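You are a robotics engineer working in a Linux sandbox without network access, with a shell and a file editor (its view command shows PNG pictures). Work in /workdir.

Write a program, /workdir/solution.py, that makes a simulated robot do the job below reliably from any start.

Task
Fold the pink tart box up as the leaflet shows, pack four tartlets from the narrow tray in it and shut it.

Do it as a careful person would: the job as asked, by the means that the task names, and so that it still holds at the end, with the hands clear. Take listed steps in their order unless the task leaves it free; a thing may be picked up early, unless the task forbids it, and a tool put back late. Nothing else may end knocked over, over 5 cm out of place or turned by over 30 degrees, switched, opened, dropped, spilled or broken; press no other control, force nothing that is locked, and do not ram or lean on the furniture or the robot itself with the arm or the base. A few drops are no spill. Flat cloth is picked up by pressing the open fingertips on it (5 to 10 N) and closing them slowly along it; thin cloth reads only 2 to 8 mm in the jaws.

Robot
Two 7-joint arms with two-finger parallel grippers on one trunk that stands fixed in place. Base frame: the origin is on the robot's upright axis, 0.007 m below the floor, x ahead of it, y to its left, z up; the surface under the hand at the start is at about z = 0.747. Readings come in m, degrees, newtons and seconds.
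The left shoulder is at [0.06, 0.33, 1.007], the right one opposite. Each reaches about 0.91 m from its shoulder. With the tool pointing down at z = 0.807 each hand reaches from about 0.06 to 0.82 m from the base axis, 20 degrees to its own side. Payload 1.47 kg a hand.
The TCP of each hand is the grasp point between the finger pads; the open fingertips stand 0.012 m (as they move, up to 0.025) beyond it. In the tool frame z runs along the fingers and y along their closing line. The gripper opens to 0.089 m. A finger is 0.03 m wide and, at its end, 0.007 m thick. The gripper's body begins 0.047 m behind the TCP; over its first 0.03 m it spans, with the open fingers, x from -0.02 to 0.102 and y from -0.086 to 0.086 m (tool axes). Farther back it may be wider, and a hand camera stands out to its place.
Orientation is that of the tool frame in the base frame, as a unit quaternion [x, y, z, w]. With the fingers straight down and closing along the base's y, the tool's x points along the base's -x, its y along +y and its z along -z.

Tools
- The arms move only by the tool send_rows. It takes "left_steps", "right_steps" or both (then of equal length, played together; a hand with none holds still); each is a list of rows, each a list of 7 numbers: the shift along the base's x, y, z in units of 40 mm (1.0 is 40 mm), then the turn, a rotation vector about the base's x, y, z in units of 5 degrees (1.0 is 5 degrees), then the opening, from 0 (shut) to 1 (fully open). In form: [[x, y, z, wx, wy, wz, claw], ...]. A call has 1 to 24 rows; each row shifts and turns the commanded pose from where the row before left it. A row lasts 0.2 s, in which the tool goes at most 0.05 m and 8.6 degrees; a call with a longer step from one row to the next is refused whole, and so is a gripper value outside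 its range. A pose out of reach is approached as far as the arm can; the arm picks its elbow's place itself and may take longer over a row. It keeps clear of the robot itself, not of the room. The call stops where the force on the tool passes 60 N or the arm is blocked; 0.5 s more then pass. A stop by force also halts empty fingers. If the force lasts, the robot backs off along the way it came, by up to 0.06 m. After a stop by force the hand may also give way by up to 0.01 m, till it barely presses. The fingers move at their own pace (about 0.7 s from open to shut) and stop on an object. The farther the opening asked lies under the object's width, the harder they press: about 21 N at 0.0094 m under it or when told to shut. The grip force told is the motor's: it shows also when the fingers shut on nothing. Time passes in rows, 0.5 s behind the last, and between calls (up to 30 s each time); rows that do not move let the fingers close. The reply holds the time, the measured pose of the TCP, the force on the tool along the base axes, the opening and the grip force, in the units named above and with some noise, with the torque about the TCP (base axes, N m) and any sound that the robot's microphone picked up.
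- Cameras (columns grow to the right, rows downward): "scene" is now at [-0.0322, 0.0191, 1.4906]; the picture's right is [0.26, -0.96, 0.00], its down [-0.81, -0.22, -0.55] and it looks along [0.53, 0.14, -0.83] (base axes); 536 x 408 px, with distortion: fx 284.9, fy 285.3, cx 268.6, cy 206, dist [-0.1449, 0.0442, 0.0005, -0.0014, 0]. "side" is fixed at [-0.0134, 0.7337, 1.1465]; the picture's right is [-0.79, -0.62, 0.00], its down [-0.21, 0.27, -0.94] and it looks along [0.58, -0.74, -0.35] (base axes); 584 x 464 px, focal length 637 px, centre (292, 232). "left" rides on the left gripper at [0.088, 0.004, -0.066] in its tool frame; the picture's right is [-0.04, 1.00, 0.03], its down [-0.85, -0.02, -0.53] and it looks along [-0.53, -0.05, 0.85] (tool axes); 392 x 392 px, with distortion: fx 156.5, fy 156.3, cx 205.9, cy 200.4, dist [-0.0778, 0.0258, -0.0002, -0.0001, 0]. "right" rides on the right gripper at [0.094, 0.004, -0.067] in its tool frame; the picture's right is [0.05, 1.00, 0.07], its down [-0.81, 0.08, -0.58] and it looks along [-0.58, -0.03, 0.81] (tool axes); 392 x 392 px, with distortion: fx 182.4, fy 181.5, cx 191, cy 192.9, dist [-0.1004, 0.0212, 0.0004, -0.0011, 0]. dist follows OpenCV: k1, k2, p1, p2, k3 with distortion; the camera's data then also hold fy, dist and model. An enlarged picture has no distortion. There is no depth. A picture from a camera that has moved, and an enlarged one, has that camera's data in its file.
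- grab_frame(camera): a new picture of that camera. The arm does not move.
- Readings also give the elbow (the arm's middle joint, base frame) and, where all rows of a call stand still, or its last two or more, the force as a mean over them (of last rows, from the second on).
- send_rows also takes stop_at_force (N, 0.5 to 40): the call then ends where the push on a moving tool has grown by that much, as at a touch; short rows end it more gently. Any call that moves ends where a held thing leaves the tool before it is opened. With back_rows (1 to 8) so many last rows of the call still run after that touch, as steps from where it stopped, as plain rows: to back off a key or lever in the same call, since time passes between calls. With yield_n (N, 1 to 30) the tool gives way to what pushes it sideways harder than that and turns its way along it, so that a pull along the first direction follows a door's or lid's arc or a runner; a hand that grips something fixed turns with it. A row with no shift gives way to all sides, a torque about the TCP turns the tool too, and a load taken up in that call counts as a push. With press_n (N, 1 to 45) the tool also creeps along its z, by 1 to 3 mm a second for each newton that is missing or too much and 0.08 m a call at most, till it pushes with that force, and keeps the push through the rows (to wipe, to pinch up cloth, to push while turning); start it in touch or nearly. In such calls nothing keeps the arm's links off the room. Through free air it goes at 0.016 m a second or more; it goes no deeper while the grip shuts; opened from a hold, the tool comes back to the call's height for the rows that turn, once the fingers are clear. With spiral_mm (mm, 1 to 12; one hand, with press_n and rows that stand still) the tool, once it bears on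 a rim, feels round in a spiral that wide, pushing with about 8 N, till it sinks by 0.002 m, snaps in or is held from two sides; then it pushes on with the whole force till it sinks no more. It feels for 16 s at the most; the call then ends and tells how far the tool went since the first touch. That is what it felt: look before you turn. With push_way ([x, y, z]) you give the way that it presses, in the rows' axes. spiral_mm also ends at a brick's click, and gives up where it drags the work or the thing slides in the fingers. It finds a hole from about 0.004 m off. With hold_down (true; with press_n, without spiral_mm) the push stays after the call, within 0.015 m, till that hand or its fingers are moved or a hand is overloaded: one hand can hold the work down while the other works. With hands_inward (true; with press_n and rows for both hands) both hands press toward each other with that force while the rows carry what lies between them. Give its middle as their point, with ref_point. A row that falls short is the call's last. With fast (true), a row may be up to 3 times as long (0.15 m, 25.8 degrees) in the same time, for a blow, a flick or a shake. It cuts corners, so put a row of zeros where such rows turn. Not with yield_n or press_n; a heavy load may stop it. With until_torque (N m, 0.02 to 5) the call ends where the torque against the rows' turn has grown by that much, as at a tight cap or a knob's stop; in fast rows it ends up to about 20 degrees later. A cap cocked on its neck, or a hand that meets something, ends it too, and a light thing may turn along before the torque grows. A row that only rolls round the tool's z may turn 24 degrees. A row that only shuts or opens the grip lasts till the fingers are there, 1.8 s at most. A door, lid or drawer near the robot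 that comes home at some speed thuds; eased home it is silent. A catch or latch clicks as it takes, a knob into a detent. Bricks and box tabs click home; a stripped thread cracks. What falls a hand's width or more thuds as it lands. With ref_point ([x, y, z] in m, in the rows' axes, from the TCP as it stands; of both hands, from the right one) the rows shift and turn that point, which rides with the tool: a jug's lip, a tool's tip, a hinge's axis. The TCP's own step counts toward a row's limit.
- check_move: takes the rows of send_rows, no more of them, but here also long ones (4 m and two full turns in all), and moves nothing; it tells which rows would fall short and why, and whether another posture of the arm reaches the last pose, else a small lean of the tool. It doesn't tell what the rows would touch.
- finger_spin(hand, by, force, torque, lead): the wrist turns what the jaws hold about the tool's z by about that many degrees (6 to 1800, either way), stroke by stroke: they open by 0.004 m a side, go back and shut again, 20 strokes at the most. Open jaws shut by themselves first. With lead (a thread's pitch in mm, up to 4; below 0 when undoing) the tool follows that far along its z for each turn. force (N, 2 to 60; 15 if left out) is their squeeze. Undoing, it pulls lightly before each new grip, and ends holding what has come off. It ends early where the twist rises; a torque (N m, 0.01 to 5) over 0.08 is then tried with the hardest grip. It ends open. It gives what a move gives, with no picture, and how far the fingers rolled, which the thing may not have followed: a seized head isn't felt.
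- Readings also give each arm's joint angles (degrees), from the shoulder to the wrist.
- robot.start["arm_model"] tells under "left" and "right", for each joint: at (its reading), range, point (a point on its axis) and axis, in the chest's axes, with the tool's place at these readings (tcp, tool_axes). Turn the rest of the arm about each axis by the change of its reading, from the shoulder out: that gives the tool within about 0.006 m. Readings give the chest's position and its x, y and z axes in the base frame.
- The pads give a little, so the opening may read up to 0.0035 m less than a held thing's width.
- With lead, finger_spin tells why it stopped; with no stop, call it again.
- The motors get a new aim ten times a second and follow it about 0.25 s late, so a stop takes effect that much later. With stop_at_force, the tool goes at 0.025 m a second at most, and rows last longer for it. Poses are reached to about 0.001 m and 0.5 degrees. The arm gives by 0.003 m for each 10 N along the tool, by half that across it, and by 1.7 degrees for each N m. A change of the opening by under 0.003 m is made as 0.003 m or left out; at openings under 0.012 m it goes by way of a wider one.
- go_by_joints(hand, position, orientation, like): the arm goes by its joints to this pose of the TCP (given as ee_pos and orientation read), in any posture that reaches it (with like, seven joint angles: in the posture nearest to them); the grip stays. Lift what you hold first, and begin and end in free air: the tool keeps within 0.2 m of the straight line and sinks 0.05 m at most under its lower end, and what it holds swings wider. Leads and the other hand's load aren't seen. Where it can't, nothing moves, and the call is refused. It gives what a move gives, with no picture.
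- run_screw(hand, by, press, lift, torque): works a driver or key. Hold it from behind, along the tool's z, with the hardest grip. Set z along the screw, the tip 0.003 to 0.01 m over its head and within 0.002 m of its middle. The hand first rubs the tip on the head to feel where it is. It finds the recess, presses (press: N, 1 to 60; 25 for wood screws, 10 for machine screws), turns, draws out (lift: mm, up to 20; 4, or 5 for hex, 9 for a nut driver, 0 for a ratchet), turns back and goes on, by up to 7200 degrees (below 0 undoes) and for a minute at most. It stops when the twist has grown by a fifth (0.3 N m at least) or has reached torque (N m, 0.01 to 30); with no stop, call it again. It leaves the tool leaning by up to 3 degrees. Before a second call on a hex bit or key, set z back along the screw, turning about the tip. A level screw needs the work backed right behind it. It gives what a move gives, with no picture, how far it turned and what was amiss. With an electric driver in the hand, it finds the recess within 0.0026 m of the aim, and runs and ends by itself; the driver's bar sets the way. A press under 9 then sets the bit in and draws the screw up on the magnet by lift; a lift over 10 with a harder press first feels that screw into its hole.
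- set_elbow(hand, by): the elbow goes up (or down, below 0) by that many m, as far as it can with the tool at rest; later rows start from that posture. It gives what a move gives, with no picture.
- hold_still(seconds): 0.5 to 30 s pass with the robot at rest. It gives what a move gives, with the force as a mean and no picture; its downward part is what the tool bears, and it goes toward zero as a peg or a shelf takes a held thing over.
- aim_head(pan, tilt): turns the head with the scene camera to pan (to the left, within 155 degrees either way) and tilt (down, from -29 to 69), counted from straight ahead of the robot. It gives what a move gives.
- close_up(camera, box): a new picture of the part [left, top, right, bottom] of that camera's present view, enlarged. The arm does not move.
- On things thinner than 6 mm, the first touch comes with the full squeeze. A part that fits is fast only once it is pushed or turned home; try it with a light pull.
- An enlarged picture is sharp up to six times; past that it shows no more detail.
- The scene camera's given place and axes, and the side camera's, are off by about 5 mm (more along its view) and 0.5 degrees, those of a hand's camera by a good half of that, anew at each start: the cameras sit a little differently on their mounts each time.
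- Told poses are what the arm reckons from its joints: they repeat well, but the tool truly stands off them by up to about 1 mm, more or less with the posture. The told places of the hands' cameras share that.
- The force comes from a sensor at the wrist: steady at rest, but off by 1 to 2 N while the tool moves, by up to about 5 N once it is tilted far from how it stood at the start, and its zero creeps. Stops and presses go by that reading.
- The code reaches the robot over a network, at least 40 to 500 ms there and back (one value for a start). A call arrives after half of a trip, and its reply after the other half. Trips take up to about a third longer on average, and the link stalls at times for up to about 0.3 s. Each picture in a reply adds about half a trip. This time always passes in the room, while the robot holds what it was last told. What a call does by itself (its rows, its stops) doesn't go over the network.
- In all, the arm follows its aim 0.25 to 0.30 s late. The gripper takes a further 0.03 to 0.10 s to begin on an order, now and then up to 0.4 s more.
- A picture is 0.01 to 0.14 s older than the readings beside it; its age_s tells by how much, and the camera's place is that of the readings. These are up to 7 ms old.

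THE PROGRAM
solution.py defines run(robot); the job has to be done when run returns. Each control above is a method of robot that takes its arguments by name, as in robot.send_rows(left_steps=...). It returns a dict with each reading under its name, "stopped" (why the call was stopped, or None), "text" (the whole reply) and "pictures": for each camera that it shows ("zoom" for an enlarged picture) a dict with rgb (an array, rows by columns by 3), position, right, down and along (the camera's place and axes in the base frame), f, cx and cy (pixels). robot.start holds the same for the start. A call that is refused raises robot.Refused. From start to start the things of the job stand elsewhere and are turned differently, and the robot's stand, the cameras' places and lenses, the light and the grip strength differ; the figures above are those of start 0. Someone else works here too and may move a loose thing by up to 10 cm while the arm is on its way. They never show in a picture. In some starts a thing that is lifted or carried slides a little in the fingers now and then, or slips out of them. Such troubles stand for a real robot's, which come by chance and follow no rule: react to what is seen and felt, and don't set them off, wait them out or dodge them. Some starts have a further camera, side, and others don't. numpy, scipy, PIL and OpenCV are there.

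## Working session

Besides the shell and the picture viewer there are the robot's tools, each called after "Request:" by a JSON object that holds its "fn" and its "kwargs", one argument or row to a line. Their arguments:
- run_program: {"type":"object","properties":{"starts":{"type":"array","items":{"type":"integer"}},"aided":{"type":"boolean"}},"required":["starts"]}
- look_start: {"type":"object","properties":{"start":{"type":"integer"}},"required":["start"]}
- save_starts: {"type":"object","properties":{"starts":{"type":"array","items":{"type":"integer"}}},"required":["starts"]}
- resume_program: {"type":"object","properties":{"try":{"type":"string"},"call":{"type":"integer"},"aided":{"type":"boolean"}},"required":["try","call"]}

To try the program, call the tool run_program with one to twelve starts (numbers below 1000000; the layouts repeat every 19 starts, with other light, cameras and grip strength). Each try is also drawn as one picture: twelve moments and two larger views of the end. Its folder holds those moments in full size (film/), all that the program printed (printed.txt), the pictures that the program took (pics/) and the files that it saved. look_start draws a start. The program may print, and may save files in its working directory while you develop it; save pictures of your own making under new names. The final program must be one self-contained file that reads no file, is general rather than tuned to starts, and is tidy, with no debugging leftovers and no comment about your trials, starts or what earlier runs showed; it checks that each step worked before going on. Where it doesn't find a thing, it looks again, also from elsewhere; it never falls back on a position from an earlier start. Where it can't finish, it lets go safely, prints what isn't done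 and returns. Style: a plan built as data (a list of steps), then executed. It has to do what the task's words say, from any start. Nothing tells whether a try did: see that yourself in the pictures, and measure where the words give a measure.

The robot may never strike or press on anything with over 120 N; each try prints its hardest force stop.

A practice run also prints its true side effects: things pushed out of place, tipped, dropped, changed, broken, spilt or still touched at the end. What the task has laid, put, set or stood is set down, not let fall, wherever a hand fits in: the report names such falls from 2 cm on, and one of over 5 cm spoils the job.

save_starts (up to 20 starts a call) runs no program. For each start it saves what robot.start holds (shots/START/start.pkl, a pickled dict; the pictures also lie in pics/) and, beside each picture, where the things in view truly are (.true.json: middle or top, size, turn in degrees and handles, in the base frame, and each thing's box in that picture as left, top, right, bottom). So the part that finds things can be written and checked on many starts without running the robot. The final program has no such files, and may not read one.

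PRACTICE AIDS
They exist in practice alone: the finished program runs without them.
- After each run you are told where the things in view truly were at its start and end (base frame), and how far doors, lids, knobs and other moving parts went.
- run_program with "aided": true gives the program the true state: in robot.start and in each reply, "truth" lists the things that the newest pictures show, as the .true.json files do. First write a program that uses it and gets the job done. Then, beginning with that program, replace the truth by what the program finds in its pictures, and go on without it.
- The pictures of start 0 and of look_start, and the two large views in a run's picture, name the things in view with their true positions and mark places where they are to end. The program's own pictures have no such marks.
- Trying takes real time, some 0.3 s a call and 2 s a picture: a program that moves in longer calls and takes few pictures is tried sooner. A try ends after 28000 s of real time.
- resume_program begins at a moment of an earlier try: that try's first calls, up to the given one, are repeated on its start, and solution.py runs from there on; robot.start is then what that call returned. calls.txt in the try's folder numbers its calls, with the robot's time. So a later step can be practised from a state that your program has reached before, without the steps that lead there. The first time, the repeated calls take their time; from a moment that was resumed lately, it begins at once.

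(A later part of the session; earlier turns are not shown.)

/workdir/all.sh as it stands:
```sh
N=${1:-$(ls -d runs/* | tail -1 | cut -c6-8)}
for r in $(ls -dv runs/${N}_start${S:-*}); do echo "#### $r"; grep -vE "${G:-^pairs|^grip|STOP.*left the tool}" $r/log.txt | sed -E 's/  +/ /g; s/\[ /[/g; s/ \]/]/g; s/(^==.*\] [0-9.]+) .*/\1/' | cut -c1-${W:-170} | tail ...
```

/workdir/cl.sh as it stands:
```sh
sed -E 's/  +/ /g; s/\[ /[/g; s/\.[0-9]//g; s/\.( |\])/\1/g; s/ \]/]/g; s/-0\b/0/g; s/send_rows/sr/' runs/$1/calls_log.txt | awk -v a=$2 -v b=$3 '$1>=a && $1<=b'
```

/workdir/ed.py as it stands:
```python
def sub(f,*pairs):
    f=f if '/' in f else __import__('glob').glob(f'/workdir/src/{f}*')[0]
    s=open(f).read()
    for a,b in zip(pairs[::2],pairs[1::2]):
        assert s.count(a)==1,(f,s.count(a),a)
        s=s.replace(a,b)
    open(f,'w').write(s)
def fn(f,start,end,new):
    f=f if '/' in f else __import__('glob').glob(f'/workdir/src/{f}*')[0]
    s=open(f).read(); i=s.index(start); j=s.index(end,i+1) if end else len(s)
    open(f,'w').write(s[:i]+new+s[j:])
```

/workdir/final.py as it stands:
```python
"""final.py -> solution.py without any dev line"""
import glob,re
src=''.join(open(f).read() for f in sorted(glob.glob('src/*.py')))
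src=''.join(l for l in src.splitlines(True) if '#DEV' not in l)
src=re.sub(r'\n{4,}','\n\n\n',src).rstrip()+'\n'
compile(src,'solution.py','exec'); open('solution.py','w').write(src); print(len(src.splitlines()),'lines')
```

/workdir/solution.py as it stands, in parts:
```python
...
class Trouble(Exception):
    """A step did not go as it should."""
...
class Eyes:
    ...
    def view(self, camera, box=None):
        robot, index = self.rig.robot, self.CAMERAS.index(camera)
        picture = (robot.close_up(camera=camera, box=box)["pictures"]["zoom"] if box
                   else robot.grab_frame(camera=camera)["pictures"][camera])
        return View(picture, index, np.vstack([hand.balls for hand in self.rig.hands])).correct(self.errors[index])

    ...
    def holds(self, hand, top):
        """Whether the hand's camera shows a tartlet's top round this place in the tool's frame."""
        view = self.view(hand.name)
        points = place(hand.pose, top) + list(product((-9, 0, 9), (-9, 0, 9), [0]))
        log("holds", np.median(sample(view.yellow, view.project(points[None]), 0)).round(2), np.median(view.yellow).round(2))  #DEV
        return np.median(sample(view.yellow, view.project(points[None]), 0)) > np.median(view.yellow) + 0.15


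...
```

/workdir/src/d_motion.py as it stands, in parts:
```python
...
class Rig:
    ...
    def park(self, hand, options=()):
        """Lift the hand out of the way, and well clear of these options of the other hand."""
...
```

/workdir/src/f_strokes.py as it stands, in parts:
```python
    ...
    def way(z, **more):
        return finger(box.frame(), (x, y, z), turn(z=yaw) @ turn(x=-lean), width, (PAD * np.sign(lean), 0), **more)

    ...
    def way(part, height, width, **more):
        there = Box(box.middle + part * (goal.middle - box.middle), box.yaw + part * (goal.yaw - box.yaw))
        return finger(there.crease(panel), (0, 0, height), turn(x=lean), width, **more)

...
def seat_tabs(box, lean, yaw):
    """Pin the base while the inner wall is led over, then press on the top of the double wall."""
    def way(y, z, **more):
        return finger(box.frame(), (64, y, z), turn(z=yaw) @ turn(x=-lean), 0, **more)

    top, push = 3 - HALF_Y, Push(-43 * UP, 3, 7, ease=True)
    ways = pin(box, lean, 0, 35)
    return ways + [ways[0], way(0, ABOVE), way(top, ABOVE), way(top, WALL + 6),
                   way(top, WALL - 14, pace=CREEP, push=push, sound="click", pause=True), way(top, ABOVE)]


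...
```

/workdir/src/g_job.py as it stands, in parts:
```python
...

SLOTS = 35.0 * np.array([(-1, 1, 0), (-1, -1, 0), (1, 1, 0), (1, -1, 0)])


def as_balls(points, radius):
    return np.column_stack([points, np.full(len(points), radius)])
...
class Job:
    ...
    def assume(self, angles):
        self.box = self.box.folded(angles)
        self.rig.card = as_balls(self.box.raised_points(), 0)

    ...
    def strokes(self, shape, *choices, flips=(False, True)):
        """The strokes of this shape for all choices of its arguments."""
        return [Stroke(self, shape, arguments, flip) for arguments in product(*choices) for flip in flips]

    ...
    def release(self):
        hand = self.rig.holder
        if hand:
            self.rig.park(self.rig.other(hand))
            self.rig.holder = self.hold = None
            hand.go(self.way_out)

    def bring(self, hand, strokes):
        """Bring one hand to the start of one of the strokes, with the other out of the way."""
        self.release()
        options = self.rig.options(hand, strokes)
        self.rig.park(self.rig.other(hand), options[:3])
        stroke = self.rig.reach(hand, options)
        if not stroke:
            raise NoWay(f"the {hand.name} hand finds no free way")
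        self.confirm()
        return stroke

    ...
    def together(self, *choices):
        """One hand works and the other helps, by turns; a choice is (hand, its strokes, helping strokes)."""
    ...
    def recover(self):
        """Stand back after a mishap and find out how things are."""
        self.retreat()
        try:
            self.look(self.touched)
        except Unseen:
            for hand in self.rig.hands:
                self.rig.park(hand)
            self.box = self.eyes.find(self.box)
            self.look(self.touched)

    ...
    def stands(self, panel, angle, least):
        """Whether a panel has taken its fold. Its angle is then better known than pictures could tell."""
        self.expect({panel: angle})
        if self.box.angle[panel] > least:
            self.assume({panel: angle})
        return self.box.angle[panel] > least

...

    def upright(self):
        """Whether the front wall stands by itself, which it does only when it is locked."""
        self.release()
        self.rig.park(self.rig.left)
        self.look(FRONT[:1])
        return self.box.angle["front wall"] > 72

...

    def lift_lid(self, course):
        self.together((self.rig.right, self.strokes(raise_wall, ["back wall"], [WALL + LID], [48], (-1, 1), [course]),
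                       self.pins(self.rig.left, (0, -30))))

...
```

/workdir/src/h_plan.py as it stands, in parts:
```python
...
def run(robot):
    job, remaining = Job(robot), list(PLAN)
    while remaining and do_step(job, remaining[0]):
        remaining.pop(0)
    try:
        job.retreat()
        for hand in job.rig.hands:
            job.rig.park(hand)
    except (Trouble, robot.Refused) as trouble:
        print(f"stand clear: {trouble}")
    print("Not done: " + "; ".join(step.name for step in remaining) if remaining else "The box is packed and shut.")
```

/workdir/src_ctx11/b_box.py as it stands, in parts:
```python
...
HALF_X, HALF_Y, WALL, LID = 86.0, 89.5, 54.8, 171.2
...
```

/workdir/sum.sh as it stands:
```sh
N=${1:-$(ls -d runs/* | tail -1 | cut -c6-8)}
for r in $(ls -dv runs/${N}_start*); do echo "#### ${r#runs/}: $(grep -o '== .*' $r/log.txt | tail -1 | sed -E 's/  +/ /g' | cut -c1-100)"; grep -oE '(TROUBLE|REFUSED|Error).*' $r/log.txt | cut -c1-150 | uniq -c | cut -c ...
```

```bash
cd /workdir; bash sum.sh 104; for s in 204 201 206 52 136; do echo "-- $s: $(grep -oE '^holds.*' runs/104_start$s/log.txt | cut -c7- | awk '{printf "%.2f ",$1-$2}')"; grep -E '^held' runs/104_start$s/log.txt | awk '{printf "%.0f/%.1f/%s ",$2,$3,$4}'; grep -B1 '== 15' runs/104_start$s/log.txt | head -1; done; W=220 S=137 T=45 G='^$|STOP.*left the tool' bash all.sh 104
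```

```text
#### 104_start52: == 21 shut the lid True t=1053 real=1537 call=717 [ 492.3 -229.9 749.4] 182.4 ns=89 fs=89 nfe=90 nbe
#### 104_start136: == 21 shut the lid True t=1190 real=1668 call=758 [ 454.4 -151.1 737.1] 182.6 ns=89 fs=89 nfe=90 nbe
#### 104_start137: == 9 lock the inner wall over the ears False t=812 real=1248 call=498 [446.3 -63.6 746.6] 182.5 ns=8
 1 TROUBLE lock the inner wall over the ears: the right hand stopped in row 17 (right hand): the force on the tool passed its limit at 60 N (the readings
 1 TROUBLE lock the inner wall over the ears: the tabs did not click
 1 TROUBLE lock the inner wall over the ears: the right hand stopped in row 13 (right hand): the force on the tool passed its limit at 60 N (the readings
 1 TROUBLE lock the inner wall over the ears: the right hand stopped in row 15 (right hand): the force on the tool passed its limit at 60 N (the readings
 2 TROUBLE lock the inner wall over the ears: the tabs did not click
#### 104_start201: == 21 shut the lid True t=1111 real=1601 call=747 [478.6 -37.4 740.3] 181.8 ns=89 fs=89 nfe=90 nbe=9
 1 TROUBLE peel the near wing: the left hand does not feel the card
#### 104_start204: == 21 shut the lid True t=1204 real=1754 call=750 [ 491.7 -134.9 749.9] 174.8 ns=89 fs=89 nfe=90 nbe
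 2 TROUBLE raise the near side: the hands do not both fit at the box
#### 104_start206: == 21 shut the lid True t=1194 real=1613 call=733 [481.2 -33. 747.3] 182.6 ns=89 fs=89 nfe=90 nbe=90
 1 TROUBLE pack tartlet 4: the tartlet is not where it should be
-- 204: 0.66 0.63 0.64 0.65 0.64 0.62 0.70 0.69 0.70 0.70 0.68 0.72 0.70 0.69 0.65 0.65 0.73 0.71 0.69 0.60 0.58 
49/49.6/0.6 46/46.7/0.9 49/49.6/0.6 49/49.6/0.8   look 527 0.97 [ 0.1 -0.1  0.6 -0.2] fw=91/91
-- 201: 0.74 0.75 0.78 0.78 0.77 0.78 0.75 0.77 0.76 0.75 0.78 0.76 0.78 0.77 0.77 0.79 0.79 0.78 0.77 0.77 
52/52.5/0.6 49/50.2/2.7 49/50.2/1.5 52/52.1/1.2   look 555 0.98 [-1.   0.8  0.3 -0.1] fw=89/89
-- 206: 0.74 0.75 0.74 0.75 0.74 0.76 0.75 0.72 0.71 0.69 0.75 0.75 0.76 0.79 0.78 0.71 0.71 0.75 0.75 0.73 
40/40.4/1.2 40/40.8/1.2 40/40.8/1.6 43/43.6/0.6   look 488 0.94 [-1.3  1.5  0.3  0.4] fw=89/89
-- 52: 0.58 0.57 0.59 0.60 0.60 0.63 0.63 0.63 0.63 0.63 0.64 0.60 0.61 0.60 0.60 0.64 0.63 0.63 0.59 0.57 
49/50.4/2.3 52/52.9/0.6 49/50.1/3.5 49/50.1/1.7   look 508 0.99 [-0.1  0.   0.1  0. ] fw=90/90
-- 136: 0.59 0.55 0.62 0.62 0.61 0.63 0.64 0.62 0.61 0.62 0.65 0.65 0.63 0.57 0.57 0.64 0.66 0.63 0.60 0.59 
43/42.8/1.4 40/39.6/1.4 40/41.2/0.7 43/43.6/0.7   look 513 0.98 [-1.4  1.6  0.1  0.3] fw=89/89
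#### runs/104_start137
== 3 raise the far side True t=208 real=314 call=155 [432.9 -163.2 746.6] 182.1
pairs 2.3 left swing_ear(150,0,90)f pin(10,0,290)f [-42. 0. 22. 138. 13. 46. -121.] [68. 45. 0. 69. -0. 65. -110.] gap 27.0
(0.8,31.7)-13.4 look 177 0.91 [-1.5 1.3 0.5 0.1] nbe=85/91
== 4 turn in the near back ear True t=252 real=372 call=178 [438.4 -161.6 746.6] 181.6
pairs 2.9 right swing_ear(150,0,-45)f pin(-40,0,-60) [36. 19. 10. 122. 70. 25. -106.] [11. 16. -6. 115. 2. 48. -42.] gap 31.0
(1.6,33.5)-12.0 look 202 0.78 [-0.4 1.6 0.6 0.1] fbe=88/90
== 5 turn in the far back ear True t=300 real=443 call=203 [439.5 -161.4 746.6] 181.3
pairs 4.1 left swing_ear(150,0,90)f pin(20,0,35) [10. -3. 4. 143. 32. 39. 77.] [58. 5. -1. 131. 0. 44. -122.] gap 23.0
(1.2,35.8)-14.4 look 225 0.94 [-1.1 1. 0.4 0.1] nfe=81/87
== 6 turn in the near front ear True t=335 real=501 call=226 [438.6 -161.1 746.6] 181.5
 look 236 0.98 [-0.5 0.8 0.4 -0.] ffe=92/86
== 7 turn in the far front ear True t=351 real=530 call=237 [439.7 -161.3 746.6] 181.4
(0.2,3.2)-0.0/-0.0/-0.0 (8.7,4.9)-0.0/-0.0/-0.0 (8.6,5.1)0.5/1.3/1.3 (6.3,2.0)-0.0/15.2/15.4 (7.5,5.3)0.0/2.2/2.5 (2.0,1.1)4.6/17.8/35.6 look 254 0.95 [-0.5 0.4 0.4 -0.] iw=19/16
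pairs 5.5 left raise_wall(55,56,1) pin(20,0,35) [-47. -4. 60. 143. 37. 42. 73.] [20. 3. 20. 138. -12. 25. -121.] gap 18.0
(1.0,36.9)0.0/5.0/15.6 look 279 0.91 [-0.4 0.9 0.5 -0.1] fw=46/47 wt=19/17 iw=28/27
== 8 raise the front wall True t=432 real=654 call=280 [440.1 -161. 746.6] 182.3
pairs 8.2 left roll_over()f seat_tabs(20,-45) [-32. -3. 45. 143. 34. 41. 74.] [5. 14. 28. 128. 41. 29. -2.] gap 21.0
(1.6,39.4)46.5/16.9/27.1 
 ! 301 heard: click, click
 STOP stopped in row 17 (right hand): the force on the tool passed its limit at 60 N (the readings are from after the stop); the commanded pose is now the measured one
TROUBLE lock the inner wall over the ears: the right hand stopped in row 17 (right hand): the force on the tool passed its limit at 60 N (the readings are from after the stop); the commanded pose is now the measured one
 look 306 0.80 [-0.8 1.2 0.6 0.4] fw=90/90 wt=60/95 iw=64/84
pairs 8.4 left roll_over()f seat_tabs(20,-25) [-31. -6. 46. 145. 38. 40. 76.] [26. 11. 4. 128. 48. 34. -9.] gap 14.0
(0.7,35.1)89.5/95.3/84.0 (1.5,40.2)90.0/96.7/83.2 TROUBLE lock the inner wall over the ears: the tabs did not click
 look 350 0.81 [-0.1 1.5 0.5 -0.1] fw=92/90 wt=56/97 iw=63/84
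pairs 8.5 left roll_over()f seat_tabs(20,-25) [-30. -7. 46. 145. 39. 40. 75.] [27. 10. 3. 130. 49. 34. -9.] gap 14.0
(1.0,38.0)89.5/95.4/83.8 
 STOP stopped in row 13 (right hand): the force on the tool passed its limit at 60 N (the readings are from after the stop); the commanded pose is now the measured one
TROUBLE lock the inner wall over the ears: the right hand stopped in row 13 (right hand): the force on the tool passed its limit at 60 N (the readings are from after the stop); the commanded pose is now the measured one
 look 375 0.77 [-0.7 -16.1 0.6 0.1] fw=68/90 wt=74/95 iw=59/84
pairs 9.0 left roll_over()f seat_tabs(20,-25) [-30. -11. 46. 148. 43. 42. 72.] [29. 9. 3. 131. 50. 33. -9.] gap 14.0
(1.4,37.0)89.5/95.4/83.8 look 388 0.76 [0.6 2.8 0.7 -0.] 
 STOP stopped in row 15 (right hand): the force on the tool passed its limit at 60 N (the readings are from after the stop); the commanded pose is now the measured one
TROUBLE lock the inner wall over the ears: the right hand stopped in row 15 (right hand): the force on the tool passed its limit at 60 N (the readings are from after the stop); the commanded pose is now the measured one
 look 397 0.79 [-0.7 -16.8 0.6 0.3] fw=68/90 wt=77/96 iw=53/84
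pairs 8.0 left roll_over()f seat_tabs(20,-45) [-34. 9. 60. 136. 19. 33. 97.] [-25. 11. 45. 132. 37. 34. -10.] gap 21.0
 look 409 0.72 [-1.3 -17.4 0.6 0.5] 
pairs 7.6 left roll_over()f seat_tabs(20,-25) [-2. 4. 26. 137. 30. 36. 87.] [15. 9. 6. 131. 48. 37. -14.] gap 14.0
(1.3,32.4)89.5/95.6/83.6 look 421 0.76 [0.4 2.6 0.8 0.] 
(1.2,41.7)89.8/96.7/83.3 TROUBLE lock the inner wall over the ears: the tabs did not click
 look 453 0.83 [-0.7 1.5 0.7 0.] fw=91/90 wt=67/97 iw=52/84
pairs 9.3 left roll_over()f seat_tabs(20,-45) [-24. 6. 50. 137. 25. 33. 93.] [-24. 9. 44. 134. 40. 34. -12.] gap 21.0
(1.5,35.3)89.5/95.4/83.9 
(3.6,41.5)89.6/96.7/83.0 TROUBLE lock the inner wall over the ears: the tabs did not click
== 9 lock the inner wall over the ears False t=812 real=1248 call=498 [446.3 -63.6 746.6] 182.5
```

```bash
cd /workdir && grep -A14 '== 19' runs/104_start206/log.txt | cut -c1-150; grep -B8 -A8 'TROUBLE' runs/104_start201/log.txt | cut -c1-170; bash cl.sh 104_start137 298 303; python3 - <<'E'
from ed import *
fn('g_job','    def upright(','    def lift_lid(','''    def locked(self):
        """Whether the tabs have clicked home and the front wall still stands by itself."""
        self.clicked |= "click" in self.rig.heard
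        if not self.clicked:
            return False
        self.stand_back()
        self.assume(LOCKED)
        return self.stands("front wall", 90, 70)

    def inner_wall(self):
        if self.locked():
            return True
        self.rig.heard.clear()
        self.together((self.rig.left, self.strokes(roll_over), self.strokes(seat_tabs, (20, 28), (-25, -45))))
        return self.locked()

''')
sub('g_job','''(1, -1, 0)])
''','''(1, -1, 0)])
LOCKED = {"front wall": 90, "wall top": 88, "inner wall": 92, "near side": 89, "far side": 89,
          "near front ear": 90, "far front ear": 90}
''','''    def bring(self, hand, strokes):''','''    def stand_back(self):
        self.release()
        for hand in self.rig.hands[::-1]:
            self.rig.park(hand)

    def bring(self, hand, strokes):''','''            for hand in self.rig.hands:
                self.rig.park(hand)
''','''            self.stand_back()
''','''        self.release()
        self.rig.park(self.rig.right)
        self.rig.park(hand)
''','''        self.stand_back()
''')
sub('h_plan','''        for hand in job.rig.hands:
            job.rig.park(hand)
''','''        job.stand_back()
''')
sub('f_str','way(top, WALL - 14, pace','way(top, WALL - 10, pace')
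E
```

```text
== 19 pack tartlet 3 True t=1070 real=1464 call=645 [480.7 -37.  747.3] 182.5 ns=89 fs=89 nfe=90 nbe=85 ffe=90 fbe=85 fw=90 wt=88 iw=92 bw=26 l=1 nw=9
  look 655 0.94 [-1.1  2.4  1.  -0.1] bw=26/26 l=1/1
tartlet [315.  229.4] [0.6]
tartlet [314.4 229.7] [30.6]
TROUBLE pack tartlet 4: the tartlet is not where it should be
  look 672 0.94 [-1.3  2.3  1.  -0.1] bw=26/26 l=1/1
tartlet [344.4 237.5] [1.3]
tartlet [343.5 238.3] [0.5]
holds 0.74 0.03
holds 0.74 0.03
holds 0.78 0.03
holds 0.78 0.03
holds 0.76 0.03
held 43.099999999999994 43.6 0.6
tartlet [444.1  -3.7] [1.9]
pairs 2.6 right peel(0,1,8) pin(-20,0,-30) [ 22.  17.  12. 121.  24.  32. -74.] [ -9.  12.   2. 121.   3.  61. -12.] gap 181.0
(1.5,33.9)0.0/0.0/-0.0 (1.0,3.5)0.0/-0.0/-0.0 (7.2,0.9)0.0/-0.0/-0.0 (8.6,0.5)0.0/-0.0/1.2 (6.6,0.6)0.0/-0.0/20.7 (7.6,0.8)0.0/-0.0/7.8 (2.0,0.1)0.0/0.1/50.2   look 352 0
  look 367 0.88 [-1.4  1.6  0.9  0.3] bw=4/4 f=30/36
== 11 raise the back wall and the lid True t=585 real=855 call=368 [488.5 -23.9 740.3] 182.1 ns=89 fs=89 nfe=90 nbe=85 ffe=90 fbe=85 fw=90 wt=88 iw=92 bw=4 f=30

pairs 4.1 left peel(100,-1,8) pin(30,-34,271,56)f [ -11.   14.    5.  122.   36.   55. -123.] [ 65.  41.  -5.  82.   6.  43. -32.] gap 10.0

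  STOP stopped in row 3 (left hand): the held thing left the tool; the commanded pose is now the measured one
(1.3,33.3)0.3 (0.6,3.9)0.0 (8.3,5.3)0.0 (7.8,4.8)1.2 (7.3,-0.6)14.4 (8.1,4.6)0.0 (0.7,0.0)7.3 TROUBLE peel the near wing: the left hand does not feel the card

  STOP stopped in row 3 (right hand): the held thing left the tool; the commanded pose is now the measured one
  look 408 0.99 [-0.5  0.8  0.6  0.1] nw=7/7

pairs 4.2 left peel(100,-1,9) pin(30,-34,271,56)f [ -11.   17.    5.  118.   35.   55. -121.] [ 56.  43.   5.  79.  -2.  44. -29.] gap 10.0
(0.7,31.9)7.3 (1.6,3.6)0.0 (9.0,5.0)5.7 (9.1,4.8)9.1 (6.7,1.5)25.8 (8.5,4.9)9.3 (3.7,2.1)51.5   look 449 0.98 [-0.7  0.8  0.7  0.1] nw=25/26
(1.1,2.1)162.6   look 462 0.97 [-0.7  1.   0.6 -0.1] nw=84/91
== 12 fold the near wing True t=739 real=1087 call=463 [509.6 -24.1 740.3] 181.9 ns=89 fs=89 nfe=90 nbe=85 ffe=90 fbe=85 fw=90 wt=88 iw=92 nw=92 f=30
298 sr 1 R 0 [483 -73 796] [1 0 0] 24 [439 -187 763] [-4 -1 30] 89 89/38/108
299 sr 1 R 0 [483 -73 796] [0 1 0] 24 [438 -187 762] [-3 0 40] 89 89/38/108
300 sr 24 L 7 [482 -72 788] [-1 0 0] 7 [438 -187 762] [-3 -2 40] 89 90/53/125
301 sr 17 R 4 [484 -72 788] [0 0 0] 7 [368 -80 826] [0 0 0] 0 90/96/84
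302 sr 4 L 1 [483 -71 852] [0 0 -1] 29 [368 -80 825] [0 0 1] 0 90/95/84
303 sr 4 R 1 [483 -71 853] [0 0 0] 29 [352 -99 883] [0 0 0] 29 90/95/84
```

```bash
cd /workdir && python3 - <<'E'
from ed import *
fn('g_job','    def inner_wall(','    def lift_lid(','''    def inner_wall(self):
        if not self.locked():
            self.rig.heard.clear()
            self.together((self.rig.left, self.strokes(roll_over), self.strokes(seat_tabs, (20, 28), (-25, -45))))
            if not self.locked():
                raise Trouble("the tabs are not home")
        return True

''')
sub('e2','np.median(view.yellow) + 0.15','np.median(view.yellow) + 0.28')
E
python3 final.py && wc solution.py && awk 'length>120' solution.py | wc -l; python3 -m pyflakes solution.py 2>&1 | head; cp solution.py dev/clean_v2.py
```

```text
1739 lines
 1739 10014 81828 solution.py
0
python3.13: No module named pyflakes
```

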